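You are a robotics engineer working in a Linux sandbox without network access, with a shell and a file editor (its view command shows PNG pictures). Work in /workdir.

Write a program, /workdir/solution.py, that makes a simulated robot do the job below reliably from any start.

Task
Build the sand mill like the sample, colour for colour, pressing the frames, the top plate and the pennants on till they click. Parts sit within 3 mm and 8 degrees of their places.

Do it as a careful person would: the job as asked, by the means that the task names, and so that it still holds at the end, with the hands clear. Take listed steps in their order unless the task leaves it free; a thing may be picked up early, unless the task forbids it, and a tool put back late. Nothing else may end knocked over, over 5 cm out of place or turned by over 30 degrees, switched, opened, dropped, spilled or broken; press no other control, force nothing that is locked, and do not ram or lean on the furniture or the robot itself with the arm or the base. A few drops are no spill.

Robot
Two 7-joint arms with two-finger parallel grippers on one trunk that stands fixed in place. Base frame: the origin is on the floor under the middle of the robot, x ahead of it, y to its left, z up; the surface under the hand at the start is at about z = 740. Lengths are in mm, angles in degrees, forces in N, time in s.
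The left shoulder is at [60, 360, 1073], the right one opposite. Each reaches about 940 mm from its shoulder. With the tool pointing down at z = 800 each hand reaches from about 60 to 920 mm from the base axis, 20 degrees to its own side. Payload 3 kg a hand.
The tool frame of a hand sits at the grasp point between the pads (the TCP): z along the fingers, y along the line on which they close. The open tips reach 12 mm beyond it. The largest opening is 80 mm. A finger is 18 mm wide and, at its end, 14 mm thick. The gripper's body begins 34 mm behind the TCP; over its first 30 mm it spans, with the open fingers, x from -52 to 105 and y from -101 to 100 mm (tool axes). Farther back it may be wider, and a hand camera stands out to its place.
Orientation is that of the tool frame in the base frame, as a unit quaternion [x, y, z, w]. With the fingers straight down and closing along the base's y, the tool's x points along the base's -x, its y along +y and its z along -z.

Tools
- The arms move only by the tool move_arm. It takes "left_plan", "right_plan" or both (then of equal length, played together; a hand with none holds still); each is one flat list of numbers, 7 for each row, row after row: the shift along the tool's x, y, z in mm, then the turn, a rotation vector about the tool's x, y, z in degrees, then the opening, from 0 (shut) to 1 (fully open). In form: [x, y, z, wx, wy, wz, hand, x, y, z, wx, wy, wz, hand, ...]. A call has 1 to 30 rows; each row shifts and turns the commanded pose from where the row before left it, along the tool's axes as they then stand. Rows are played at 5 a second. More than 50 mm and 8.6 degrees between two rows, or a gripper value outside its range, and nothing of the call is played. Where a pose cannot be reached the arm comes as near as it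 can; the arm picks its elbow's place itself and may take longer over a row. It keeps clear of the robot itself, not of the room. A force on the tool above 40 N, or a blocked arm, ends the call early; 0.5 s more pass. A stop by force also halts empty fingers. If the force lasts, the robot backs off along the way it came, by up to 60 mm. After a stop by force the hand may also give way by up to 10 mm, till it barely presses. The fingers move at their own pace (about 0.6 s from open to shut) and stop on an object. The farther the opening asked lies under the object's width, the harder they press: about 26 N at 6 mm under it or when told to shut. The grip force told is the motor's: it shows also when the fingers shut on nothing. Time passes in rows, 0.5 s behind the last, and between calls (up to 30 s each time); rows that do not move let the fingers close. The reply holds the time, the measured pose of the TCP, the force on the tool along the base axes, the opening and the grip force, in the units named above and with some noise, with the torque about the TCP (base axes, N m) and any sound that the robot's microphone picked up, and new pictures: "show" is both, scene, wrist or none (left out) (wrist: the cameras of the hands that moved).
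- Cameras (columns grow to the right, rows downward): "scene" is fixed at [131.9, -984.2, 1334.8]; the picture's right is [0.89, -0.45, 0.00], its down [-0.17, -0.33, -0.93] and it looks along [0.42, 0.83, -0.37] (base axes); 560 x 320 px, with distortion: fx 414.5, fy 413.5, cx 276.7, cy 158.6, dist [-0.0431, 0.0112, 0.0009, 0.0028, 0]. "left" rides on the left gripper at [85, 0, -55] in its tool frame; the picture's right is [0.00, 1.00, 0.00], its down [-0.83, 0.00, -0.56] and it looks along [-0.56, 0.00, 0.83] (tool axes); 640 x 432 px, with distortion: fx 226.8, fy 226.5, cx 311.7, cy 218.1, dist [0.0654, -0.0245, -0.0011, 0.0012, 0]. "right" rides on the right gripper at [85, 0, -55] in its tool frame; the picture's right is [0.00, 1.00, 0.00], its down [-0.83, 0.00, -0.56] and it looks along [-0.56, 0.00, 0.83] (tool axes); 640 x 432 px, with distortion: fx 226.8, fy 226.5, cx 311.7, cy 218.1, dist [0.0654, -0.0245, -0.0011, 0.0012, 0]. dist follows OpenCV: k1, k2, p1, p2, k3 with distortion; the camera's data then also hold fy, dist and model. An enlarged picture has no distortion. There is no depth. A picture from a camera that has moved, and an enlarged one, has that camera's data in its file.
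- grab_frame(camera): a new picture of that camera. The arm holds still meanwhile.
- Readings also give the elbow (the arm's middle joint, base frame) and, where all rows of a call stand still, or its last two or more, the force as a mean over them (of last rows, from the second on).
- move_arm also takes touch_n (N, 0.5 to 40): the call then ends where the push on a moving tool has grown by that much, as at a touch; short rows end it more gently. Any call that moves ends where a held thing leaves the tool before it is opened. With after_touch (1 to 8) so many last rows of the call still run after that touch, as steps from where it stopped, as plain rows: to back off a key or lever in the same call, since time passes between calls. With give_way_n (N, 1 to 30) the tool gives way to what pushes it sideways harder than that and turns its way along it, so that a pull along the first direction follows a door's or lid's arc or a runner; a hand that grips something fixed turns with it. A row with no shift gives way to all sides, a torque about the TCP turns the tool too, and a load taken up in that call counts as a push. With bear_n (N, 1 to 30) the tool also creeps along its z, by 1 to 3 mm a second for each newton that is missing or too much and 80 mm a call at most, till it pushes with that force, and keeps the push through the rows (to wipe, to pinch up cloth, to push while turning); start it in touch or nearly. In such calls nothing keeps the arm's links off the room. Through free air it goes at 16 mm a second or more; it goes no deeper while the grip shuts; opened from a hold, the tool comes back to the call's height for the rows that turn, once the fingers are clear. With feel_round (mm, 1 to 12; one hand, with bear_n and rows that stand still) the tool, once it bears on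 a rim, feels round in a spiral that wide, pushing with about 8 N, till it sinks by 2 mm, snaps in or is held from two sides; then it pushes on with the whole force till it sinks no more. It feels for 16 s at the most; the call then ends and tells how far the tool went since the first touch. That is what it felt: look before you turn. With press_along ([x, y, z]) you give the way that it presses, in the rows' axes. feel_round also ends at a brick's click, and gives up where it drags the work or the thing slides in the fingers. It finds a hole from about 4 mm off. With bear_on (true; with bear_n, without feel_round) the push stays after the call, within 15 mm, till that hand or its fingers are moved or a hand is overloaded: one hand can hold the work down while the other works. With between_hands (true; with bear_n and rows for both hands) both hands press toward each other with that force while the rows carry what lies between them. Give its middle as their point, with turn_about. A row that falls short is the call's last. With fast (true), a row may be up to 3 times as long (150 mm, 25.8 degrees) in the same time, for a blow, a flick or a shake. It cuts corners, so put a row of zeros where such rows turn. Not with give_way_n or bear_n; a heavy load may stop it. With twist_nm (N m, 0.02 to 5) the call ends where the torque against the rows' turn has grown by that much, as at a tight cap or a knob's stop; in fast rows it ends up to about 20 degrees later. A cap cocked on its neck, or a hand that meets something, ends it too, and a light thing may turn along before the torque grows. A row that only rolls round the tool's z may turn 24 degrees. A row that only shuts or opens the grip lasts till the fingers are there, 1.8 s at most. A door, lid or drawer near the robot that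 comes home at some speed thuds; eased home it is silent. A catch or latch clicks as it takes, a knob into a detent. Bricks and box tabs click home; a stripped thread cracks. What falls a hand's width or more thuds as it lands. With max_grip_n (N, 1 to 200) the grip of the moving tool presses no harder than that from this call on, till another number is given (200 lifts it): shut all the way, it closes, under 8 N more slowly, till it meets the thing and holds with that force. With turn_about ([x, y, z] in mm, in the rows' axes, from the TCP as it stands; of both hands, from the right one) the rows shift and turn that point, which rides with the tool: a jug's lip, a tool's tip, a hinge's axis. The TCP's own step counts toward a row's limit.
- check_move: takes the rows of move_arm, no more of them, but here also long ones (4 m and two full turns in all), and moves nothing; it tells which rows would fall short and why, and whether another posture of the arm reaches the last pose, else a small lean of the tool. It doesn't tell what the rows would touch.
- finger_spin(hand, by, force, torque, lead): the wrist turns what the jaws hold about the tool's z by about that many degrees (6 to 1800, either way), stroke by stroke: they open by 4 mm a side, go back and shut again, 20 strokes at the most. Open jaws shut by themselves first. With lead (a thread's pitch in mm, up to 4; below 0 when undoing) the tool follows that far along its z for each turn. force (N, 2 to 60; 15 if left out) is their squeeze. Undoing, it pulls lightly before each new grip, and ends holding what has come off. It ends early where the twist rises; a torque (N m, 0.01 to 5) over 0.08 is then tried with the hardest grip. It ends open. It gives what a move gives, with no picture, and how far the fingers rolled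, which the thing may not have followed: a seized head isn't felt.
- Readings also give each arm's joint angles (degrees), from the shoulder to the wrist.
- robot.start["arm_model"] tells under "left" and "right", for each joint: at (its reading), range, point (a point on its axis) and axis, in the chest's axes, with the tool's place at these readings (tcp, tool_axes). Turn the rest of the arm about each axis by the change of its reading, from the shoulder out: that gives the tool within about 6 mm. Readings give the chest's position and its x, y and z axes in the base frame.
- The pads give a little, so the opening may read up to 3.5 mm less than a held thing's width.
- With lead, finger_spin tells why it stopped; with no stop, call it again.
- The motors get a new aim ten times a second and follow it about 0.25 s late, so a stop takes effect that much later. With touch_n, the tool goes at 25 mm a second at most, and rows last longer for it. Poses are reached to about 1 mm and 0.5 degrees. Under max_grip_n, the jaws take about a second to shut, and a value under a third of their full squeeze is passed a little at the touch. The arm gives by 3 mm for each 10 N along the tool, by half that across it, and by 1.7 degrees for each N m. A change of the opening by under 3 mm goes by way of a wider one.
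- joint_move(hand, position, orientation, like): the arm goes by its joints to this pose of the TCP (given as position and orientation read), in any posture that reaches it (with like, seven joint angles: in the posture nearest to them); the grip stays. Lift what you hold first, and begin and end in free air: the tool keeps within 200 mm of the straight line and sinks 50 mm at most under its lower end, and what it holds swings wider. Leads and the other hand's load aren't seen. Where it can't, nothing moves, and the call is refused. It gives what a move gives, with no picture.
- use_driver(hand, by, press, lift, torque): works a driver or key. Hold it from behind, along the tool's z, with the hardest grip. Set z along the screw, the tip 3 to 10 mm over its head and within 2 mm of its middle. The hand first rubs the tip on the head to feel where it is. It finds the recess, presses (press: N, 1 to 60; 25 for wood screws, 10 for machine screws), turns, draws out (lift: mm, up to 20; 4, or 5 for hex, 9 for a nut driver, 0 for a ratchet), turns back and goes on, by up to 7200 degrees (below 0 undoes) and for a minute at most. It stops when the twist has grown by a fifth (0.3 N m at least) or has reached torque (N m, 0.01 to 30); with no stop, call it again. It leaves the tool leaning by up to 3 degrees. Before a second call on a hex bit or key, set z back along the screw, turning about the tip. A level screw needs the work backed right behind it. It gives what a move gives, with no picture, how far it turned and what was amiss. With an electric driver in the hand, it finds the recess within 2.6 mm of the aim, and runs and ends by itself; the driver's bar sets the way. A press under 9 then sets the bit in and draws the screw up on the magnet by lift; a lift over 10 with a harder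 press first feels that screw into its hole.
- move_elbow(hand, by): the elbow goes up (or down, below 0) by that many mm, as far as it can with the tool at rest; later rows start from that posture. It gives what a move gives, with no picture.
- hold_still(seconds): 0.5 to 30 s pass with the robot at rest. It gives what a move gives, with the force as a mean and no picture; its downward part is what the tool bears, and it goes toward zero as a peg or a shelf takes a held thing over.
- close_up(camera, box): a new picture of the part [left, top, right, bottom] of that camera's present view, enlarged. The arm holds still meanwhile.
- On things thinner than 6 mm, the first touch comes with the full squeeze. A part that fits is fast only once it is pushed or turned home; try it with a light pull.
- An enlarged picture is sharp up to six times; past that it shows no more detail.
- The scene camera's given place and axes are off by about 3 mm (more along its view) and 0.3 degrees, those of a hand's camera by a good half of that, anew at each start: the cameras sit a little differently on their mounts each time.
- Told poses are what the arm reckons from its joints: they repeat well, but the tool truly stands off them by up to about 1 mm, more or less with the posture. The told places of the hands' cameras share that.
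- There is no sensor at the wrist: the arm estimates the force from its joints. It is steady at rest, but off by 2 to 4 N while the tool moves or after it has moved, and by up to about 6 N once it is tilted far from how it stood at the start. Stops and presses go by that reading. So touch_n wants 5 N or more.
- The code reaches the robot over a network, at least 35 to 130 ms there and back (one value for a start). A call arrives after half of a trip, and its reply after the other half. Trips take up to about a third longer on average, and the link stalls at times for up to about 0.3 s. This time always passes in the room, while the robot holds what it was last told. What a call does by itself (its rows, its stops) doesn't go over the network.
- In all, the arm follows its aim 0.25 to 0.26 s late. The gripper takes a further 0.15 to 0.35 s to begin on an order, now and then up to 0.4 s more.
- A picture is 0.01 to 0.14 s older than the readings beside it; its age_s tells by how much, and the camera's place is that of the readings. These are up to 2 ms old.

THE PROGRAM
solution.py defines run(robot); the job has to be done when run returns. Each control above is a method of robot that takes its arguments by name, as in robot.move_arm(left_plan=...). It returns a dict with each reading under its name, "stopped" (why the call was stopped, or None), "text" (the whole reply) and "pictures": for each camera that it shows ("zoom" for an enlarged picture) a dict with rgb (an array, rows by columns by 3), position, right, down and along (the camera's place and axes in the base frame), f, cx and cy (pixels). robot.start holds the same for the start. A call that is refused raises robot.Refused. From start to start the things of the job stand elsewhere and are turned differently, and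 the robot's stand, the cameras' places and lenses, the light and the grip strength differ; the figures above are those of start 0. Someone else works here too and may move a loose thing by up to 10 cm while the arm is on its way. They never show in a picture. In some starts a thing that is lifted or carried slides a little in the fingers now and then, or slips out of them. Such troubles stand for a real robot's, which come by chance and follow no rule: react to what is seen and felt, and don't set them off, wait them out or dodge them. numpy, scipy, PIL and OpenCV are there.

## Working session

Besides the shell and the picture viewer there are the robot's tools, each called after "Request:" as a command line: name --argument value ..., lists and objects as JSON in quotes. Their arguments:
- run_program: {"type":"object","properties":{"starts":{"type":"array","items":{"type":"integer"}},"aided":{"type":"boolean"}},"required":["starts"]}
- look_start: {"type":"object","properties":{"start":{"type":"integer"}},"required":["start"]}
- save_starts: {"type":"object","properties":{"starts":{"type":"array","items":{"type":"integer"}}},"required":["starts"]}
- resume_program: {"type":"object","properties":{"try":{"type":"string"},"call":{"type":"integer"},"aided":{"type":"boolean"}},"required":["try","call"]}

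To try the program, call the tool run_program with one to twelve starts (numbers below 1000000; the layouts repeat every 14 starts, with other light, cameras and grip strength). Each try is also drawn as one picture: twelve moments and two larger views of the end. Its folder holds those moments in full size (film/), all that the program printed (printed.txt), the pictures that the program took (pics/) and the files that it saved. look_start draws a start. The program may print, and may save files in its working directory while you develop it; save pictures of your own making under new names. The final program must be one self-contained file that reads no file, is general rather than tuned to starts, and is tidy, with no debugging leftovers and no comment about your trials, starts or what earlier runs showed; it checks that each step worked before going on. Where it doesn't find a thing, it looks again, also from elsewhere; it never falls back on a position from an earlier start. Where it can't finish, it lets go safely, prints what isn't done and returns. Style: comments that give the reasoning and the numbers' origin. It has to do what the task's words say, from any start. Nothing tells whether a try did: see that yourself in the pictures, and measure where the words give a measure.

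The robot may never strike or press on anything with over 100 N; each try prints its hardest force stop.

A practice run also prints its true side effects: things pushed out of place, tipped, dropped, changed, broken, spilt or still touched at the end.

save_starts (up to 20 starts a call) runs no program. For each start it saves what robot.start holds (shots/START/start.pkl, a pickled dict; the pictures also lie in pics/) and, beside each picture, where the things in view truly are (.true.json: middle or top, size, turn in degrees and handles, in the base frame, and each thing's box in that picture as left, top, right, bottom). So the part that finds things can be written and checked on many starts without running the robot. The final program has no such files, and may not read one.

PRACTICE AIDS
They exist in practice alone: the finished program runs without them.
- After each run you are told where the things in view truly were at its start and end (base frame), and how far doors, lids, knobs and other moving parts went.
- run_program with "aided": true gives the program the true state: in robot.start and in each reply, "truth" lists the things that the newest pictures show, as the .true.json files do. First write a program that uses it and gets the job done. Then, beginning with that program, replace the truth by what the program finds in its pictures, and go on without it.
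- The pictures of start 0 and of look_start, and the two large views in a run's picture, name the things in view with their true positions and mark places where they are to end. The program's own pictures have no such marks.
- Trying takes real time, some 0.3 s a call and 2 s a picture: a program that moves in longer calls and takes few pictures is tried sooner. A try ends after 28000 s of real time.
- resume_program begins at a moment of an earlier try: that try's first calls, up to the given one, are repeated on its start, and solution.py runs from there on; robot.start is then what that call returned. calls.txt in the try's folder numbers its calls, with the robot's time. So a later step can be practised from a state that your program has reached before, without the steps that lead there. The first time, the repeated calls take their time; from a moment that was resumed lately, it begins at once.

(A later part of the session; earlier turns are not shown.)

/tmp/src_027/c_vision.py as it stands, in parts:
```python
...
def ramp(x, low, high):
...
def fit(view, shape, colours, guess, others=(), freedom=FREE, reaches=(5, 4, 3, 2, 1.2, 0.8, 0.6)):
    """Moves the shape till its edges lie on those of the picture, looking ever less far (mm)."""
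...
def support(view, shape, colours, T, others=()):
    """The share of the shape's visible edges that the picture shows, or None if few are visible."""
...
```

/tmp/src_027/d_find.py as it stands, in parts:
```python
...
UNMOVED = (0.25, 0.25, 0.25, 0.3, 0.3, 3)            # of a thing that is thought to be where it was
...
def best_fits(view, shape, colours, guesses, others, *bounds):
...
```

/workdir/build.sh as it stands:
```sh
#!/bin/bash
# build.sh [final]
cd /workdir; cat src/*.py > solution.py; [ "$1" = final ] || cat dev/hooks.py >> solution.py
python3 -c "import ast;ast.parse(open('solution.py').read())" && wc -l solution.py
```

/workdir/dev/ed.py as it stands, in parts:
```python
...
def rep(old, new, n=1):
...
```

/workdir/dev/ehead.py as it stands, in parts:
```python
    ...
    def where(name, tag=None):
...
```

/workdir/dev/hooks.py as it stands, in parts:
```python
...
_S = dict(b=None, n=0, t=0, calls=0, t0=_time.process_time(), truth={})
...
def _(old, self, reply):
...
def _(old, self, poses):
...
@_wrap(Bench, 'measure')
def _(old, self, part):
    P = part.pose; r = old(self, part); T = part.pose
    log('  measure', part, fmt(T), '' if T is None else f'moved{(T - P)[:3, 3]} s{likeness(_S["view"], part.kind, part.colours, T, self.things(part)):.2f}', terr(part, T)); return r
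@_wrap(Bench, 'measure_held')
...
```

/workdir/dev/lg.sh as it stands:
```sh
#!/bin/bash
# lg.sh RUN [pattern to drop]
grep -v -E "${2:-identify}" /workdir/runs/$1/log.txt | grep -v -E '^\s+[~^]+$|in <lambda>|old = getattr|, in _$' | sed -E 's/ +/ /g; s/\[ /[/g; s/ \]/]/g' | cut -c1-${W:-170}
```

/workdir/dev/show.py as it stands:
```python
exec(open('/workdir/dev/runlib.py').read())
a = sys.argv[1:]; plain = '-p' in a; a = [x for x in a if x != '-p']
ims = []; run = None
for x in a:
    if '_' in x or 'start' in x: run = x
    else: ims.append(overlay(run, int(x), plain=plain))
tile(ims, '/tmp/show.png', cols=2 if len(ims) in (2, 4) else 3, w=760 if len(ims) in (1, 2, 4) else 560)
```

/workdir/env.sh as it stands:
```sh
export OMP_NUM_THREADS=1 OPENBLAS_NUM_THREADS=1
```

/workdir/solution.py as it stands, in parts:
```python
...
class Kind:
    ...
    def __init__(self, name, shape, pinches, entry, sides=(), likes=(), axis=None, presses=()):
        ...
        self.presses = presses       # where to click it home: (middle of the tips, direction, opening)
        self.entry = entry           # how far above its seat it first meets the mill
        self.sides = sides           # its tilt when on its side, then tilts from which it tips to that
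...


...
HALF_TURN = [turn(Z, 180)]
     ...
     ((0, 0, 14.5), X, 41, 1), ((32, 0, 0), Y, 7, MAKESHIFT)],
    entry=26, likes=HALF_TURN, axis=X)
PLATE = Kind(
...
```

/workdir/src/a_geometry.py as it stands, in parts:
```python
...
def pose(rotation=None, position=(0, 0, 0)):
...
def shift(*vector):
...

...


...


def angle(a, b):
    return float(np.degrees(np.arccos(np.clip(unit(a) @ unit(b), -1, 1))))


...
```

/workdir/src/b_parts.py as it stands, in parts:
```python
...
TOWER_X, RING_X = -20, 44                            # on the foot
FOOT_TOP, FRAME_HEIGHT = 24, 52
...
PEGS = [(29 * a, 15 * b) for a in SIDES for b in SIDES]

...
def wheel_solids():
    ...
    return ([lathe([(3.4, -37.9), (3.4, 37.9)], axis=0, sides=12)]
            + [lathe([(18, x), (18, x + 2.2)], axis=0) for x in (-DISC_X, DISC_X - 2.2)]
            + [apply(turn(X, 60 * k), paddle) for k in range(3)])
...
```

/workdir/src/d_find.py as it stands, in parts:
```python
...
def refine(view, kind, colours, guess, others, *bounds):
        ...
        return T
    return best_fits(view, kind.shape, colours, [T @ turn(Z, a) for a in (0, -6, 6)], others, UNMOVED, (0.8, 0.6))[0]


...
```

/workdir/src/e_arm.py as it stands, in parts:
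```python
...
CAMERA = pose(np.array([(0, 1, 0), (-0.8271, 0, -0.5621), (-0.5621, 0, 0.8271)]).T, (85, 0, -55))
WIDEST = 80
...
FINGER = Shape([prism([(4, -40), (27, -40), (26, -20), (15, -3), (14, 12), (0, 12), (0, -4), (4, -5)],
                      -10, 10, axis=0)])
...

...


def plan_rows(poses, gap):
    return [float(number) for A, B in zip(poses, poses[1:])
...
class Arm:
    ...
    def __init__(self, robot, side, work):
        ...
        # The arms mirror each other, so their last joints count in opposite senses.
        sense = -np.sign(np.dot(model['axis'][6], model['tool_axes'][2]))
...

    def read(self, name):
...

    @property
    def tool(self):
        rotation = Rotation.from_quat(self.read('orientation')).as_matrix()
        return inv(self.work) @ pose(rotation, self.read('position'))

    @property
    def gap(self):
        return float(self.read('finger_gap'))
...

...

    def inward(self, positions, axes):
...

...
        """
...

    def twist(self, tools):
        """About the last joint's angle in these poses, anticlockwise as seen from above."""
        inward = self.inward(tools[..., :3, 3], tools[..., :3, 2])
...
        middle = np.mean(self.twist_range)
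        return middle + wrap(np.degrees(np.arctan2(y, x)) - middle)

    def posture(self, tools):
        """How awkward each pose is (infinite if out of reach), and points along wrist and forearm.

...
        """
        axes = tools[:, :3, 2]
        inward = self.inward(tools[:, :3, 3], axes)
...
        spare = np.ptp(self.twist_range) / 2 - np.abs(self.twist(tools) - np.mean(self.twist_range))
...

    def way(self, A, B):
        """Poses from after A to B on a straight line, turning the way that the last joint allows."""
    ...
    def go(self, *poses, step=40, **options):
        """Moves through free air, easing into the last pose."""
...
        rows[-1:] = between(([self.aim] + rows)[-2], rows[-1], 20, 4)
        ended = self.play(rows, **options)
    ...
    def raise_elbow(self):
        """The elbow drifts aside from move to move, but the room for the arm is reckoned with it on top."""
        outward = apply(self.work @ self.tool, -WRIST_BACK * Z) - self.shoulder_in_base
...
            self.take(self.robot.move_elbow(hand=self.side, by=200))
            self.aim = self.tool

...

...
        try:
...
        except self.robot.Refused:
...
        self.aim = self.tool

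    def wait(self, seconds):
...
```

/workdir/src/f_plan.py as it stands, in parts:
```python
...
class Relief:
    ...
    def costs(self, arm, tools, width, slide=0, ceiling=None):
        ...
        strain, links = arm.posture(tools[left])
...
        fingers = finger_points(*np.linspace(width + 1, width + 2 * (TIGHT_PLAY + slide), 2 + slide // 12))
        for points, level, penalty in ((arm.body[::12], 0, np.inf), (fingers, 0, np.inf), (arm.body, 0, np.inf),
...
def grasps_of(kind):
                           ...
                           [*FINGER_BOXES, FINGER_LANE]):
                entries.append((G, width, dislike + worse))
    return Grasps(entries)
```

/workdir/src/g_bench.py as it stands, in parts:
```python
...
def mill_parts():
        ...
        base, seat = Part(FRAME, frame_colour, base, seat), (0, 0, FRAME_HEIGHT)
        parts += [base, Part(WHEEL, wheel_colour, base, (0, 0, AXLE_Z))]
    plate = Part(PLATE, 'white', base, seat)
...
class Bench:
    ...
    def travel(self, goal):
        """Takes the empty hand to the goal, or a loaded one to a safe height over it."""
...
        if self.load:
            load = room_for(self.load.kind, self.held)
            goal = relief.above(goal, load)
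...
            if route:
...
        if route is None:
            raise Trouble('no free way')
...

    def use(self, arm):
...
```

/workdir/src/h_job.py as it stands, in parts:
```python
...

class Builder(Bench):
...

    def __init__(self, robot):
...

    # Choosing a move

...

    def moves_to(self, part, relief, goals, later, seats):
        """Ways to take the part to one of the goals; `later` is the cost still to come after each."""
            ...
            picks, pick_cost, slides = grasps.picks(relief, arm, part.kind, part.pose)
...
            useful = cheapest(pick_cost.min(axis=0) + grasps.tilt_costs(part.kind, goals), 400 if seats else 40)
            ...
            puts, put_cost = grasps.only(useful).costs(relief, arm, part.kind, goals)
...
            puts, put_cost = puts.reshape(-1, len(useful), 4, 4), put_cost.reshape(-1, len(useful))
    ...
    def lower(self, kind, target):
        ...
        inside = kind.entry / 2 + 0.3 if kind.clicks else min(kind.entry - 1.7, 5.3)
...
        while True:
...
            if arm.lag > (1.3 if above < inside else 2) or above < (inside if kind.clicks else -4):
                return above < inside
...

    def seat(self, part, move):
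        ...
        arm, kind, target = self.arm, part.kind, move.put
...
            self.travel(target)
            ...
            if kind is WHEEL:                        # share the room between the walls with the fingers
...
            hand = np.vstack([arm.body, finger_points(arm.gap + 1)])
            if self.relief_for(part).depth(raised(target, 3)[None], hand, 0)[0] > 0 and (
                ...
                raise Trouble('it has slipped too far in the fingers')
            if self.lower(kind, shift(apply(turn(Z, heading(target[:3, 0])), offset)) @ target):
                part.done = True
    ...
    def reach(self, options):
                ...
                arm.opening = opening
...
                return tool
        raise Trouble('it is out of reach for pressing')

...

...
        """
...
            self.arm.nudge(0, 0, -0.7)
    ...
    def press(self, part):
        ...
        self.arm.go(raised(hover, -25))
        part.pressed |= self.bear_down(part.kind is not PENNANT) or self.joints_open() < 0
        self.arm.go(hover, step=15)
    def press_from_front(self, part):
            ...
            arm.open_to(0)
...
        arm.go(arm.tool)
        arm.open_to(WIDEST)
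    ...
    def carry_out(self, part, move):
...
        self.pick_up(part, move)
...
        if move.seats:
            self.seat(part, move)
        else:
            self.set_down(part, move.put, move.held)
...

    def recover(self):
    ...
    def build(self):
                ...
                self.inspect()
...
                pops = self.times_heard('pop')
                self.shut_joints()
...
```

```bash
cd /workdir && . ./env.sh && python3 - <<'E'
exec(open('dev/ed.py').read())
rep('''def angle(a, b):''', '''def dot(a, b):
    return np.sum(a * b, axis=-1)


def across(v, axis):
    """The part of v that is square to the unit vector `axis`."""
    return v - axis * dot(v, axis)[..., None]


def angle(a, b):''')
span('''    def inward(self, positions, axes):''', '''    def way(self, A, B):''', '''    def forearm(self, wrists):
        """Its direction with the elbow on top.  By the arm model, the upper arm is 327 and the forearm
        393 mm long, and the forearm's axis misses the elbow by 12 degrees."""
        span, outward = norm(wrists - self.shoulder)[..., None], unit(wrists - self.shoulder)
        dip = np.arccos(np.clip((span ** 2 + 393 ** 2 - 327 ** 2) / (2 * span * 393), -1, 1)) + np.radians(12)
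        return outward * np.cos(dip) - unit(across(Z, outward)) * np.sin(dip)

    def inward(self, positions, axes):
        """The side of the tool's axis on which the wrist sits: about where the forearm comes from.

        Where the wrist is nearly straight, the arm rather swings its elbow and keeps to the shoulder's side.
        """
        flanges = positions - WRIST_BACK * axes
        back = unit(across((self.shoulder - flanges) * (1, 1, 0), axes))
        return unit(0.6 * back - across(self.forearm(flanges + WRIST_ASIDE * back), axes))

    def twist(self, tools):
        """About the last joint's angle in these poses, anticlockwise as seen from above."""
        inward = self.inward(tools[..., :3, 3], tools[..., :3, 2])
        x, y = (dot(tools[..., :3, k], inward) for k in (0, 1))
        middle = np.mean(self.twist_range)
        return middle + wrap(np.degrees(np.arctan2(y, x)) - middle)

    def posture(self, tools):
        """How awkward each pose is (infinite if out of reach), and points along wrist and forearm.

        The last two points are where the wrist's hub gets to if the elbow has drifted either way.
        """
        axes = tools[:, :3, 2]
        inward = self.inward(tools[:, :3, 3], axes)
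        sideways = self.mirror * np.cross(inward, axes)          # the forearm holds the wrist from this side
        flange = tools[:, :3, 3] - WRIST_BACK * axes
        wrist = flange + WRIST_ASIDE * inward
        span, forearm = norm(wrist - self.shoulder), self.forearm(wrist)
        back = unit(across((self.shoulder - flange) * (1, 1, 0), axes))
        bend = np.degrees(np.arcsin(-dot(forearm, back)))
        spare = np.ptp(self.twist_range) / 2 - np.abs(self.twist(tools) - np.mean(self.twist_range))
        cost = (4 * ramp(span, 680, 712) ** 2 + 2 * ramp(spare, 35, 8) + ramp(spare, 160, 0) / 2
                + 4 * ramp(dot(inward, back), 0.87, 0.5))
        cost[(span > 712) | (spare < 8) | (bend < -24)] = np.inf
        links = [flange, wrist, wrist - 90 * forearm, wrist - 200 * forearm, wrist - 90 * forearm + 70 * sideways]
        hubs = [wrist + 85 * sideways + k * (inward - sideways) for k in (0, -28, 28)]
        return cost, np.stack(links + hubs, axis=1)

''')
rep('''WIDEST = 80
''', '''WIDEST = 80
WRIST_BACK, WRIST_ASIDE = 207, 88                    # the wrist's middle from the TCP, by the arm model
''')
rep('''        self.sense = -np.sign(np.dot(model['axis'][6], model['tool_axes'][2]))
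        self.twist_range = sorted(self.sense * np.array(model['range'][6]))
''', '''        sense = -np.sign(np.dot(model['axis'][6], model['tool_axes'][2]))
        self.twist_range = sorted(sense * np.array(model['range'][6]))
        self.easy_joints = list(model['at'])
''')
rep('''    @property
    def shoulder(self):''', '''    @property
    def flipped(self):
        """Passing through nearly straight, the wrist may roll over to the forearm's other side."""
        return abs(self.read('joint angles')[4]) > 90

    @property
    def shoulder(self):''')
rep('''        if abs((self.read('elbow') - self.shoulder_in_base) @ unit(np.cross(outward, Z))) > 80:
            self.take(self.robot.move_elbow(hand=self.side, by=200))
            self.aim = self.tool
''', '''        if abs((self.read('elbow') - self.shoulder_in_base) @ unit(np.cross(outward, Z))) > 55:
            self.take(self.robot.move_elbow(hand=self.side, by=200))
            self.aim = self.tool

    def follow(self, route, step=45):
        """Goes along a route in stages, so that the elbow cannot drift far."""
        rows = rows_along([self.aim, *route], step)
        for stage in np.array_split(rows, len(rows) // 12 + 1):
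            self.go(*stage, step=48)
            self.raise_elbow()

    def unwind(self):
        """Frees a flipped wrist: straight up, then by the joints to the rest pose."""
        self.play(between(self.tool, raised(self.tool, (self.rest - self.tool)[2, 3]), 40, 8))
        rest = self.work @ self.rest
        try:
            self.take(self.robot.joint_move(hand=self.side, position=rest[:3, 3].tolist(), like=self.easy_joints,
                                            orientation=Rotation.from_matrix(rest[:3, :3]).as_quat().tolist()))
        except self.robot.Refused:
            raise Trouble('the wrist is locked') from None
        self.aim = self.tool
''')
rep("outward = apply(self.work @ self.tool, -207 * Z)", "outward = apply(self.work @ self.tool, -WRIST_BACK * Z)")
rep('''        rows = [T for A, B in zip((self.aim, *poses), poses) if not np.allclose(A, B, atol=1e-3)
                for T in between(A, B, step, 8)] or [self.aim]
''', '''        rows = rows_along([self.aim, *poses], step)
''')
rep('''def plan_rows(poses, gap):''', '''def rows_along(poses, step):
    return [T for A, B in zip(poses, poses[1:]) if not np.allclose(A, B, atol=1e-3)
            for T in between(A, B, step, 8)] or poses[:1]


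def plan_rows(poses, gap):''')
rep('''        cost[left] += np.where(self.wrist_depth(links) < 0, strain, np.inf)
''', '''        cost[left] += np.where(self.wrist_depth(links[:, :-2]) < 0, strain + 20 * (self.wrist_depth(links) > 0), np.inf)
''')
rep('''        route = relief.route(self.arm, self.arm.tool, goal, self.arm.opening, load)
        if route is None:
            raise Trouble('no free way')
        self.arm.go(*route, step=30 if self.load else 45)
        self.arm.raise_elbow()
''', '''        route = relief.route(arm, arm.tool, goal, arm.opening, load)
        if arm.flipped and (route is None or arm.short_at(route) is not None):
            if route:
                arm.play(between(arm.aim, route[0], 20, 8))
            arm.unwind()
            route = relief.route(arm, arm.tool, goal, arm.opening, load)
        if route is None:
            raise Trouble('no free way')
        arm.follow(route, 30 if self.load else 45)
''')
rep('''        relief, load = Relief(self.things()), ()
''', '''        arm, relief, load = self.arm, Relief(self.things()), ()
''')
rep('''                arm.go(*route)
''', '''                arm.follow(route)
''')
rep('''        arm.go(raised(target, kind.entry + 5), step=15, touch_n=10)
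        arm.go(raised(target, kind.entry + 2))
        while True:
            above = (arm.tool - target)[2, 3]
            if arm.lag > (1.3 if above < inside else 2) or above < (inside if kind.clicks else -4):
                return above < inside
            arm.nudge(0, 0, -1 if kind.clicks else -np.clip(above / 5, 1.2, 2.5))
''', '''        arm.go(raised(target, kind.entry + 7), step=15, touch_n=10)
        while True:
            aside, above = (arm.tool - target)[:2, 3], (arm.tool - target)[2, 3]
            if arm.lag > (1.3 if above < inside else 2) or above < (inside if kind.clicks else -4):
                return above < inside
            steer = -0.7 * aside * (above > kind.entry + 1)      # the arm stops up to 1 mm beside its aim
            arm.nudge(*steer, -np.clip(above / 6, 1 if kind.clicks else 1.2, 2.5))
''')
rep('''        for offset in ((0, 0), (1.7, 0), (-1.7, 0), (0, 1.7), (0, -1.7), (3.4, 0), (-3.4, 0)):''',
    '''        for offset in [0 * X] + [1.2 * k * side * axis for k in (1, 2, 3) for axis in (X, Y) for side in SIDES]:''')
rep("(*offset, 0))) @ target):", "offset)) @ target):")
rep('''                along = inv(self.held)[0, 3]
                target = shift(-np.sign(along) * np.clip(abs(along) - 11.5, 0, 3.5) / 2 * place[:3, 0]) @ target
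''', '''                tips = apply(target, finger_points(arm.gap)) - place[:3, 3]
                along = [-DISC_X, DISC_X, *tips[tips[:, 2] < FRAME_HEIGHT - AXLE_Z] @ place[:3, 0]]
                target = shift(-np.clip((min(along) + max(along)) / 2, -1.7, 1.7) * place[:3, 0]) @ target
''')
rep('''FOOT_TOP, FRAME_HEIGHT = 24, 52
''', '''FOOT_TOP, FRAME_HEIGHT = 24, 52
AXLE_Z, DISC_X = 29, 20.6                            # a wheel's height in its frame, and its discs' outer faces
''')
rep("for x in (-20.6, 18.4)]", "for x in (-DISC_X, DISC_X - 2.2)]")
rep("base, (0, 0, 29))]", "base, (0, 0, AXLE_Z))]")
rep('''    def bear_down(self, part, depth):
        """Creeps down till it clicks; says whether it did.

        A click takes about 4 N.  The push ends at 12 N, or at 8 N on a pennant, which levers on the tower.
        """
        snaps, lowest = self.times_heard('snap'), self.arm.tool[2, 3] - depth
        while self.arm.lag < (4 if part.kind is PENNANT else 6) and self.arm.tool[2, 3] > lowest:''',
'''    def bear_down(self, centred):
        """Creeps down till something clicks; says whether it did.

        A click takes about 4 N.  The push ends at 12 N, or at 7.5 N where it levers on the joints below.
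        """
        snaps, lowest = self.times_heard('snap'), self.arm.tool[2, 3] - 9
        while self.arm.lag < (6 if centred else 3.7) and self.arm.tool[2, 3] > lowest:''')
rep("self.bear_down(part, 9) or", "self.bear_down(part.kind is not PENNANT) or")
rep("        self.bear_down(part, 9)\n", "        self.bear_down(False)\n")
rep('''def _(old, self, part, depth):
    c = _S['calls']; _S['trace'] = []
    try: return old(self, part, depth)''', '''def _(old, self, part):
    c = _S['calls']; _S['trace'] = []
    try: return old(self, part)''')
rep('''            if self.times_heard('pop') > pops:
''', '''            while pops < min(20, self.times_heard('pop')):
''')
rep('''        self.pick_up(part, move)
        if move.seats:
            self.seat(part, move)
        else:
            self.set_down(part, move.put, move.held)
''', '''        self.failed.append(move.pick)                # till it has worked
        self.pick_up(part, move)
        self.failed[-1] = move.put
        if move.seats:
            self.seat(part, move)
        else:
            self.set_down(part, move.put, move.held)
        self.failed.pop()
''')
rep('''class Builder(Bench):

    # Choosing a move

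''', '''class Builder(Bench):
    """Chooses and makes the moves that build the mill."""

    def __init__(self, robot):
        super().__init__(robot)
        self.failed = []                             # poses of the tool in which a move went wrong

    # Choosing a move

    def doubt(self, tools):
        """A cost on poses like those that went wrong: small after one time, which may have been chance."""
        return 4 * sum((norm((tools - T)[..., :3, 3]) < 12) & (np.abs(tools - T)[..., :3, :3].max(axis=(-2, -1)) < 0.3)
                       for T in self.failed) ** 2

''')
rep("pick_cost += grasps.dislikes * (1 + seats) + 0.7 * (arm is not self.arm)", "pick_cost += grasps.dislikes * (1 + seats) + 0.7 * (arm is not self.arm) + self.doubt(picks)")
rep("put_cost += np.reshape(later, (-1, 1, 1))", "put_cost += np.reshape(later, (-1, 1, 1)) + self.doubt(puts)")
E
grep -n "across" src/c_vision.py | head -3; grep -n "self.sense\|\.sense" src/*.py dev/hooks.py; dev/rbuild.sh 027_start12 102 right; grep -n -E "^ *48[1-5]" runs/027_start12/calls.txt | cut -c1-120
```

```text
114:        """Looks up to `reach` pixels across each model edge for the picture's edge.
120:        across = along[:, ::-1] * np.float32([1, -1])
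122:        line = pixels[:, None] + steps[:, None] * across[:, None]
481:481 623.4 s move_arm
482:482 624.7 s move_arm
483:483 624.8 s close_up
484:484 630.8 s move_arm
485:485 632.7 s hold_still
```

```bash
cd /workdir && . ./env.sh && sed -i -E 's/\bacross\(/square_to(/g' src/*.py && python3 - <<'E'
exec(open('dev/ed.py').read())
rep("    entry=26, likes=HALF_TURN, axis=X)", "    entry=31, likes=HALF_TURN, axis=X)")
rep("# how far above its seat it first meets the mill", "# how far above its seat it, or a finger, first meets the mill")
E
grep -n "square_to" src/*.py | wc -l; dev/rbuild.sh 027_start12 102 right; tail -5 solution.py | cut -c1-100
```

```text
5
    Builder.find_foot = find_foot; Builder.survey = lambda b: None
_run2 = run
def run(robot): _resume(robot); _run2(robot)
def body(b): pass
```

Request:
resume_program --try "027_start12" --call 483 --aided true

```text
start 12: the program ran to its end; ended at 713 s after 70 calls; force stops 0; side effects: none; picture: runs/028_start12/film.png
truly, at the start (base frame, mm): white catch pan middle [599.0, 62.0, 760.0], turned 13.0 degrees; purple pail middle [601.0, -69.0, 766.0], turned -3.0 degrees; yellow mill wheel middle [717.0, 308.0, 770.0], turned -90.0 degrees; pink mill wheel middle [611.0, 319.0, 770.0], turned -114.0 degrees; orange mill wheel middle [717.0, 208.0, 770.0], turned -90.0 degrees; yellow hopper middle [690.0, -152.0, 773.0], turned -90.0 degrees; green sieve middle [670.0, -79.0, 760.0], turned -3.0 degrees; blue frame middle [802.0, 156.0, 781.0], turned 72.0 degrees; red frame middle [861.0, 58.0, 778.0], turned 107.0 degrees; green frame middle [809.0, 333.0, 781.0], turned 79.0 degrees; white top plate middle [629.0, 201.0, 761.0], turned -6.0 degrees; red pennant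 middle [698.0, -16.0, 782.0], turned 167.0 degrees; red pennant middle [617.0, -228.0, 763.0], turned 140.0 degrees; sample mill middle [793.0, -111.0, 878.0], turned -90.0 degrees; paddle wheel axle middle [675.0, -309.0, 770.0], turned -90.0 degrees; yellow cabin middle [715.0, -418.0, 768.0], turned -85.0 degrees
truly, at the end (base frame, mm): white catch pan middle [715.0, 100.0, 765.0], turned 90.0 degrees; purple pail middle [716.0, 36.0, 771.0], turned -3.0 degrees; yellow mill wheel middle [715.0, 100.0, 805.0], turned -90.0 degrees; pink mill wheel middle [716.0, 100.0, 857.0], turned -90.0 degrees; orange mill wheel middle [716.0, 99.0, 909.0], turned -90.0 degrees; yellow hopper middle [716.0, 100.0, 952.0], turned -90.0 degrees; green sieve middle [717.0, 101.0, 974.0], turned -3.0 degrees; blue frame middle [716.0, 100.0, 805.0], turned 90.0 degrees; red frame middle [716.0, 100.0, 857.0], turned 90.0 degrees; green frame middle [716.0, 100.0, 909.0], turned 90.0 degrees; white top plate middle [716.0, 100.0, 941.0], turned -90.0 degrees; red pennant middle [716.0, 49.0, 973.0], turned -88.0 degrees; red pennant middle [716.0, 137.0, 973.0], turned -91.0 degrees
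```

```bash
cd /workdir && . ./env.sh && W=200 dev/lg.sh 028_start12 'identify' | head -30; tail -75 runs/028_start12/calls.txt | head -24 | tr '\n' ';'; ./build.sh
```

```text
[0s c0 p0] foot mounts [3.4 1.1 -1.8] [-0.5 0.7 0.8]
[0s c1 p0] short at 4 of 8 right [267. -283. 328.] yaw167 pitch6 roll-28 cost [0.] twist 34 (row 5: joint 5, 6, 7 at its end (1 is at the shoulder); short by 43.0 mm and 0.0 degrees; another posture o
[636s c6 p0] MOVE red pennant seat left cost 1.4 w4 s0 [101. -85. 32.] yaw-90 pitch0 roll-0 -> [-65. 2. 219.] yaw-1 pitch-0 roll0
[646s c10 p1] measure red pennant [101.6 -85.1 0.1] y-89.3 t0.1 moved[0.5 -0.5 -1.1] s0.80 err[-0.1 1. 0.2]
[653s c16 p2] held d [1.3 -0. 0.] [0.5 2.5 6.1] gap 3.5 s0.00 err[-0.6 1.3 0.5]
[660s c19 p3] held d [0. 0. 0.] [-0.2 0. -0.5] gap 3.5 s0.24 err[-1. -0.1 0.2]
[660s c20 p4] base white top plate [-21.2 2.2 178.9] y-0.6 t0.0 d [-0.1 0.4 0.1] s0.91 err[0.2 0.2 -1.1]
[666s c25 p4] lower False off [-0.2 0.4 9.6] F [-1. 0.8 6.] calls 5
[669s c28 p5] held d [-0. 0. -0.] [-0.1 0. -0.6] gap 3.5 s0.24 err[-1.2 -0.8 0.4]
[669s c29 p6] base white top plate [-21.2 2. 179.1] y-0.6 t0.0 d [0.1 -0.2 0.2] s0.90 err[0.2 -0. -0.9]
[675s c34 p6] lower False off [-0.2 -0.3 9.4] F [-1.9 1.3 5.4] calls 5
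[678s c37 p7] held d [0.1 -0. 0.] [-0.4 0. -5.5] gap 3.5 s0.23 err[-0.9 -0.2 -0.6]
[678s c38 p8] base white top plate [-21.1 2.1 179.1] y-0.7 t0.0 d [0.1 0. -0.1] s0.91 err[0.3 0. -0.9]
[687s c47 p8] lower True off [0.2 -0.1 3.6] F [-1.9 2.4 1.2] calls 9
[691s c51 p9] check red pennant [1. -0. 0.1] [-0.1 0. -0.4] s0.83
[699s c60 p9] heard snap
[699s c60 p9] press False left [-65. 10. 264.] yaw-0 pitch0 roll-0 calls 5 z264.6/lag1.0/F[-1 0 3] z263.7/lag0.8/F[-1 0 3]
[705s c64 p10] check purple pail [1.8 -0.9 -0.1] [0. 0.2 0.] s0.76
[705s c65 p11] check yellow hopper [0.7 -0.6 -0.2] [-0.2 0.5 -0.] s0.64
[705s c66 p12] check green sieve [0. -0. -0.5] [0. -0.2 0.] s0.95
[712s c70 p12] !! The sand mill is built.
[712s c70 p12] END cpu 7
479 621.1 s move_arm;480 621.9 s move_arm;481 623.4 s move_arm;482 624.7 s move_arm;483 624.8 s close_up;484 626.9 s check_move;485 627.7 s move_arm;486 629.7 s move_arm;487 635.3 s joint_move;488 636.3 s move_arm;489 636.5 s check_move;490 640.2 s move_arm;491 643.2 s move_arm;492 646.0 s move_arm;493 646.1 s close_up;494 647.1 s move_arm;495 649.6 s move_arm;496 650.4 s move_arm;497 651.6 s move_arm;498 653.2 s move_arm;499 653.3 s close_up;500 656.7 s move_arm;501 659.5 s move_arm;502 659.6 s close_up;2304 solution.py
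```

```bash
cd /workdir && . ./env.sh && python3 dev/show.py 028_start12 2 3 027_start26 106 107 2>&1 | tail -3; ls runs/028_start12/pics | head -3
```

```text
529_zoom.json
529_zoom.png
539_zoom.json
```

View /tmp/show.png

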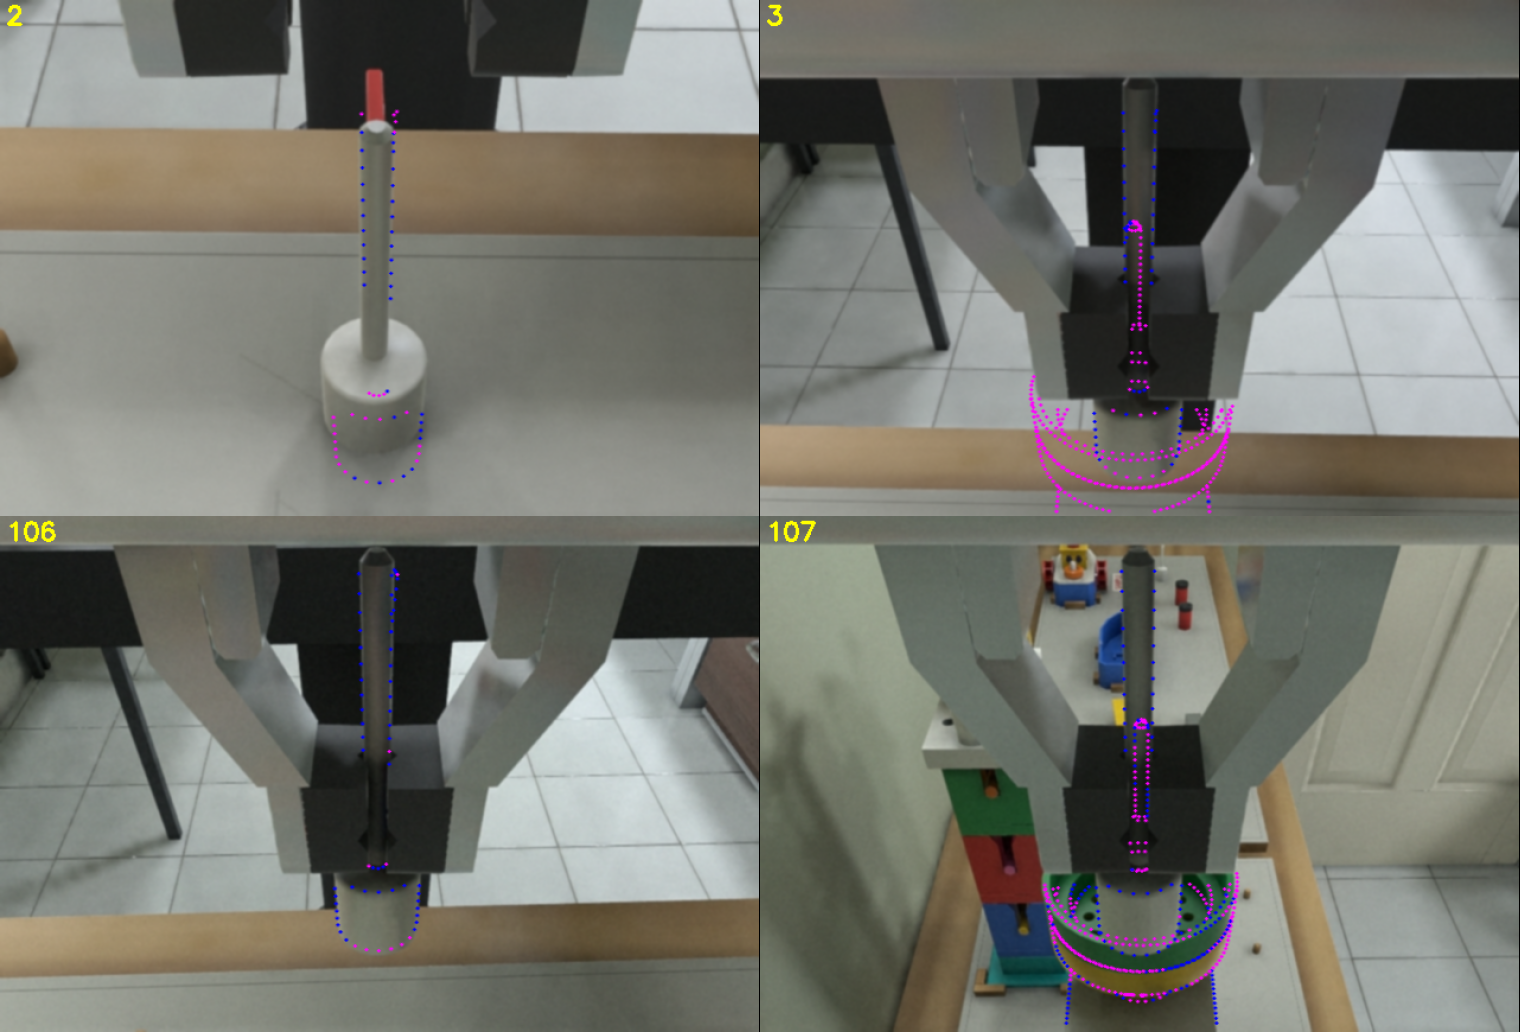

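```bash
cd /workdir && . ./env.sh && python3 - <<'E'
exec(open('dev/ed.py').read())
rep('''    return best_fits(view, kind.shape, colours, [T @ turn(Z, a) for a in (0, -6, 6)], others, UNMOVED, (0.8, 0.6))[0]
''', '''    fits = {a: fit(view, kind.shape, colours, T @ turn(Z, a), others, UNMOVED, (0.8, 0.6)) for a in (0, -6, 6)}
    return fits[max(fits, key=lambda a: (support(view, kind.shape, colours, fits[a], others) or 0) - 0.02 * bool(a))]
''')
rep('''                entries.append((G, width, dislike + worse))
''', '''                flag_hidden = kind is PENNANT and abs(heading((G @ CAMERA)[:3, 3])) > 170
                entries.append((G, width, dislike + worse + 2 * flag_hidden))
''')
E
./build.sh
```

```text
2306 solution.py
```

Request:
run_program --starts '[7,8,10,26,0,5]' --aided true

```text
start 7: the program ran to its end; ended at 762 s after 610 calls; force stops 0; side effects: none; picture: runs/029_start7/film.png
truly, at the start (base frame, mm): white catch pan middle [736.0, -342.0, 756.0], turned 56.0 degrees; purple pail middle [717.0, 98.0, 754.0], turned 43.0 degrees; yellow mill wheel middle [471.0, 109.0, 770.0], turned 33.0 degrees; pink mill wheel middle [459.0, 14.0, 770.0], turned -45.0 degrees; orange mill wheel middle [522.0, 71.0, 770.0], turned -138.0 degrees; yellow hopper middle [808.0, -256.0, 773.0], turned -45.0 degrees; green sieve middle [735.0, -194.0, 760.0], turned -45.0 degrees; blue frame middle [627.0, 49.0, 781.0], turned -117.0 degrees; red frame middle [740.0, -16.0, 781.0], turned -126.0 degrees; green frame middle [567.0, 185.0, 781.0], turned -176.0 degrees; white top plate middle [527.0, -34.0, 761.0], turned -137.0 degrees; red pennant middle [604.0, -210.0, 770.0], turned 139.0 degrees; red pennant middle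 [785.0, -61.0, 782.0], turned -92.0 degrees; teal mill foot middle [662.0, -75.0, 767.0], turned -45.0 degrees; sample mill middle [852.0, -155.0, 878.0], turned -45.0 degrees; mill work board middle [663.0, -72.0, 751.0], turned -45.0 degrees
truly, at the end (base frame, mm): white catch pan middle [646.0, -60.0, 765.0], turned 135.0 degrees; purple pail middle [692.0, -104.0, 771.0], turned 85.0 degrees; yellow mill wheel middle [647.0, -59.0, 805.0], turned -45.0 degrees; pink mill wheel middle [647.0, -60.0, 857.0], turned -45.0 degrees; orange mill wheel middle [648.0, -60.0, 909.0], turned 135.0 degrees; yellow hopper middle [648.0, -59.0, 952.0], turned -44.0 degrees; green sieve middle [648.0, -59.0, 974.0], turned -45.0 degrees; blue frame middle [647.0, -59.0, 805.0], turned -45.0 degrees; red frame middle [647.0, -59.0, 857.0], turned 135.0 degrees; green frame middle [647.0, -59.0, 909.0], turned 135.0 degrees; white top plate middle [647.0, -59.0, 941.0], turned -45.0 degrees; red pennant middle [683.0, -95.0, 973.0], turned -45.0 degrees; red pennant middle [621.0, -33.0, 973.0], turned -45.0 degrees

start 8: the program ran to its end; ended at 724 s after 600 calls; force stops 0; side effects: none; picture: runs/029_start8/film.png
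truly, at the start (base frame, mm): white catch pan middle [586.0, 50.0, 759.0], turned 1.0 degrees; purple pail middle [559.0, 11.0, 755.0], turned -100.0 degrees; yellow mill wheel middle [717.0, 308.0, 770.0], turned -90.0 degrees; pink mill wheel middle [642.0, 318.0, 770.0], turned -38.0 degrees; orange mill wheel middle [692.0, 197.0, 770.0], turned -80.0 degrees; yellow hopper middle [710.0, -178.0, 772.0], turned -82.0 degrees; green sieve middle [805.0, 103.0, 760.0], turned 2.0 degrees; blue frame middle [829.0, 7.0, 781.0], turned -5.0 degrees; red frame middle [794.0, 215.0, 781.0], turned 71.0 degrees; green frame middle [817.0, 318.0, 781.0], turned 91.0 degrees; white top plate middle [630.0, 165.0, 761.0], turned -90.0 degrees; red pennant middle [566.0, 146.0, 770.0], turned -28.0 degrees; red pennant middle [587.0, -143.0, 770.0], turned -36.0 degrees; sample mill middle [793.0, -111.0, 878.0], turned -90.0 degrees; teal mill foot middle [715.0, 79.0, 767.0], turned -90.0 degrees; paddle wheel axle middle [675.0, -309.0, 770.0], turned -90.0 degrees
truly, at the end (base frame, mm): white catch pan middle [714.0, 100.0, 765.0], turned -91.0 degrees; purple pail middle [714.0, 36.0, 771.0], turned 64.0 degrees; yellow mill wheel middle [715.0, 101.0, 805.0], turned -90.0 degrees; pink mill wheel middle [715.0, 98.0, 857.0], turned -91.0 degrees; orange mill wheel middle [715.0, 100.0, 909.0], turned -90.0 degrees; yellow hopper middle [715.0, 100.0, 952.0], turned -83.0 degrees; green sieve middle [716.0, 100.0, 974.0], turned 1.0 degrees; blue frame middle [715.0, 100.0, 805.0], turned 90.0 degrees; red frame middle [715.0, 100.0, 857.0], turned 90.0 degrees; green frame middle [715.0, 100.0, 909.0], turned 90.0 degrees; white top plate middle [715.0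, 100.0, 941.0], turned -91.0 degrees; red pennant middle [714.0, 49.0, 973.0], turned -90.0 degrees; red pennant middle [716.0, 137.0, 973.0], turned -91.0 degrees

start 10: the program ran to its end; ended at 650 s after 553 calls; force stops 0; side effects: none; picture: runs/029_start10/film.png
truly, at the start (base frame, mm): white catch pan middle [630.0, 5.0, 760.0], turned -2.0 degrees; purple pail middle [572.0, -86.0, 754.0], turned 22.0 degrees; yellow mill wheel middle [690.0, 294.0, 769.0], turned 82.0 degrees; pink mill wheel middle [634.0, 235.0, 770.0], turned -90.0 degrees; orange mill wheel middle [717.0, 158.0, 770.0], turned -90.0 degrees; yellow hopper middle [690.0, -202.0, 773.0], turned -90.0 degrees; green sieve middle [689.0, -113.0, 760.0], turned -150.0 degrees; blue frame middle [817.0, 122.0, 781.0], turned -59.0 degrees; red frame middle [823.0, 4.0, 781.0], turned -2.0 degrees; green frame middle [854.0, 299.0, 777.0], turned 15.0 degrees; white top plate middle [630.0, 115.0, 761.0], turned -90.0 degrees; red pennant middle [562.0, -30.0, 770.0], turned -76.0 degrees; red pennant middle [783.0, -53.0, 782.0], turned 143.0 degrees; sample mill middle [793.0, -161.0, 878.0], turned -90.0 degrees; paddle wheel axle middle [675.0, -359.0, 770.0], turned -90.0 degrees; teal mill foot middle [715.0, 29.0, 767.0], turned -90.0 degrees
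truly, at the end (base frame, mm): white catch pan middle [715.0, 50.0, 765.0], turned -90.0 degrees; purple pail middle [716.0, -15.0, 771.0], turned 22.0 degrees; yellow mill wheel middle [716.0, 50.0, 805.0], turned 90.0 degrees; pink mill wheel middle [715.0, 49.0, 857.0], turned -89.0 degrees; orange mill wheel middle [715.0, 47.0, 909.0], turned -89.0 degrees; yellow hopper middle [715.0, 50.0, 952.0], turned -89.0 degrees; green sieve middle [715.0, 50.0, 974.0], turned -149.0 degrees; blue frame middle [715.0, 50.0, 805.0], turned -90.0 degrees; red frame middle [715.0, 50.0, 857.0], turned 90.0 degrees; green frame middle [715.0, 50.0, 909.0], turned -89.0 degrees; white top plate middle [715.0, 50.0, 941.0], turned -89.0 degrees; red pennant middle [716.0, -1.0, 973.0], turned -90.0 degrees; red pennant middle [715.0, 87.0, 973.0], turned -88.0 degrees

start 26: the program ran to its end; ended at 1566 s after 774 calls; force stops 0; side effects: mill flag is still touched; picture: runs/029_start26/film.png
truly, at the start (base frame, mm): white catch pan middle [599.0, 62.0, 760.0], turned 13.0 degrees; purple pail middle [601.0, -69.0, 766.0], turned -3.0 degrees; yellow mill wheel middle [717.0, 308.0, 770.0], turned -90.0 degrees; pink mill wheel middle [611.0, 319.0, 770.0], turned -114.0 degrees; orange mill wheel middle [717.0, 208.0, 770.0], turned -90.0 degrees; yellow hopper middle [690.0, -152.0, 773.0], turned -90.0 degrees; green sieve middle [670.0, -79.0, 760.0], turned -3.0 degrees; blue frame middle [802.0, 156.0, 781.0], turned 72.0 degrees; red frame middle [861.0, 58.0, 778.0], turned 107.0 degrees; green frame middle [809.0, 333.0, 781.0], turned 79.0 degrees; white top plate middle [629.0, 201.0, 761.0], turned -6.0 degrees; red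 pennant middle [698.0, -16.0, 782.0], turned 167.0 degrees; red pennant middle [617.0, -228.0, 763.0], turned 140.0 degrees; sample mill middle [793.0, -111.0, 878.0], turned -90.0 degrees; paddle wheel axle middle [675.0, -309.0, 770.0], turned -90.0 degrees; teal mill foot middle [715.0, 79.0, 767.0], turned -90.0 degrees
truly, at the end (base frame, mm): white catch pan middle [716.0, 100.0, 765.0], turned 90.0 degrees; purple pail middle [716.0, 37.0, 771.0], turned -3.0 degrees; yellow mill wheel middle [716.0, 100.0, 805.0], turned -90.0 degrees; pink mill wheel middle [716.0, 100.0, 857.0], turned -90.0 degrees; orange mill wheel middle [716.0, 101.0, 909.0], turned -90.0 degrees; yellow hopper middle [716.0, 101.0, 952.0], turned -90.0 degrees; green sieve middle [715.0, 100.0, 974.0], turned -3.0 degrees; blue frame middle [716.0, 100.0, 805.0], turned 90.0 degrees; red frame middle [716.0, 100.0, 857.0], turned 90.0 degrees; green frame middle [716.0, 100.0, 909.0], turned 90.0 degrees; white top plate middle [716.0, 100.0, 941.0], turned -90.0 degrees; red pennant middle [715.0, 50.0, 973.0], turned -91.0 degrees; red pennant middle [286.0, -386.0, 1057.0], turned -3.0 degrees

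start 0: the program ran to its end; ended at 680 s after 562 calls; force stops 0; side effects: none; picture: runs/029_start0/film.png
truly, at the start (base frame, mm): white catch pan middle [632.0, 7.0, 758.0], turned 154.0 degrees; purple pail middle [623.0, -82.0, 759.0], turned -141.0 degrees; yellow mill wheel middle [767.0, 258.0, 770.0], turned -90.0 degrees; pink mill wheel middle [678.0, 269.0, 770.0], turned 143.0 degrees; orange mill wheel middle [767.0, 158.0, 770.0], turned -90.0 degrees; yellow hopper middle [740.0, -202.0, 773.0], turned -90.0 degrees; green sieve middle [711.0, -124.0, 760.0], turned -159.0 degrees; blue frame middle [865.0, 148.0, 781.0], turned 100.0 degrees; red frame middle [885.0, 27.0, 781.0], turned 32.0 degrees; green frame middle [911.0, 252.0, 777.0], turned 93.0 degrees; white top plate middle [680.0, 115.0, 761.0], turned -90.0 degrees; red pennant middle [618.0, -135.0, 770.0], turned 87.0 degrees; red pennant middle [650.0, -227.0, 782.0], turned -50.0 degrees; paddle wheel axle middle [725.0, -359.0, 770.0], turned -90.0 degrees; sample mill middle [843.0, -161.0, 878.0], turned -90.0 degrees; steel weight middle [695.0, -468.0, 757.0], turned -86.0 degrees
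truly, at the end (base frame, mm): white catch pan middle [766.0, 49.0, 765.0], turned -89.0 degrees; purple pail middle [766.0, -15.0, 771.0], turned -56.0 degrees; yellow mill wheel middle [765.0, 49.0, 805.0], turned -90.0 degrees; pink mill wheel middle [766.0, 50.0, 857.0], turned 90.0 degrees; orange mill wheel middle [765.0, 47.0, 909.0], turned -90.0 degrees; yellow hopper middle [766.0, 49.0, 952.0], turned -74.0 degrees; green sieve middle [766.0, 49.0, 974.0], turned -129.0 degrees; blue frame middle [766.0, 49.0, 805.0], turned 90.0 degrees; red frame middle [766.0, 49.0, 857.0], turned 90.0 degrees; green frame middle [766.0, 49.0, 909.0], turned 90.0 degrees; white top plate middle [766.0, 49.0, 941.0], turned 89.0 degrees; red pennant middle [765.0, -1.0, 973.0], turned -90.0 degrees; red pennant middle [766.0, 87.0, 973.0], turned -91.0 degrees

start 5: the program ran to its end; ended at 764 s after 618 calls; force stops 0; side effects: none; picture: runs/029_start5/film.png
truly, at the start (base frame, mm): white catch pan middle [630.0, -95.0, 760.0], turned -2.0 degrees; purple pail middle [874.0, -138.0, 754.0], turned -46.0 degrees; yellow mill wheel middle [717.0, 158.0, 770.0], turned -90.0 degrees; pink mill wheel middle [639.0, 191.0, 770.0], turned -92.0 degrees; orange mill wheel middle [717.0, 58.0, 770.0], turned -90.0 degrees; yellow hopper middle [690.0, -302.0, 773.0], turned -90.0 degrees; green sieve middle [682.0, -207.0, 760.0], turned -90.0 degrees; blue frame middle [854.0, 72.0, 779.0], turned 168.0 degrees; red frame middle [794.0, -99.0, 781.0], turned -93.0 degrees; green frame middle [789.0, 152.0, 781.0], turned 92.0 degrees; white top plate middle [630.0, 15.0, 761.0], turned -90.0 degrees; red pennant middle [575.0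, -92.0, 770.0], turned -61.0 degrees; red pennant middle [605.0, -331.0, 782.0], turned 141.0 degrees; sample mill middle [793.0, -261.0, 878.0], turned -90.0 degrees; paddle wheel axle middle [675.0, -459.0, 770.0], turned -90.0 degrees; teal mill foot middle [715.0, -71.0, 767.0], turned -90.0 degrees
truly, at the end (base frame, mm): white catch pan middle [717.0, -51.0, 765.0], turned 90.0 degrees; purple pail middle [716.0, -114.0, 771.0], turned -5.0 degrees; yellow mill wheel middle [716.0, -50.0, 805.0], turned -90.0 degrees; pink mill wheel middle [716.0, -51.0, 857.0], turned -90.0 degrees; orange mill wheel middle [716.0, -51.0, 909.0], turned -90.0 degrees; yellow hopper middle [716.0, -50.0, 952.0], turned -93.0 degrees; green sieve middle [717.0, -51.0, 974.0], turned -75.0 degrees; blue frame middle [716.0, -50.0, 805.0], turned 90.0 degrees; red frame middle [716.0, -50.0, 857.0], turned -90.0 degrees; green frame middle [716.0, -50.0, 909.0], turned 90.0 degrees; white top plate middle [716.0, -50.0, 941.0], turned -90.0 degrees; red pennant middle [716.0, -101.0, 973.0], turned -90.0 degrees; red pennant middle [716.0, -13.0, 973.0], turned -90.0 degrees
```

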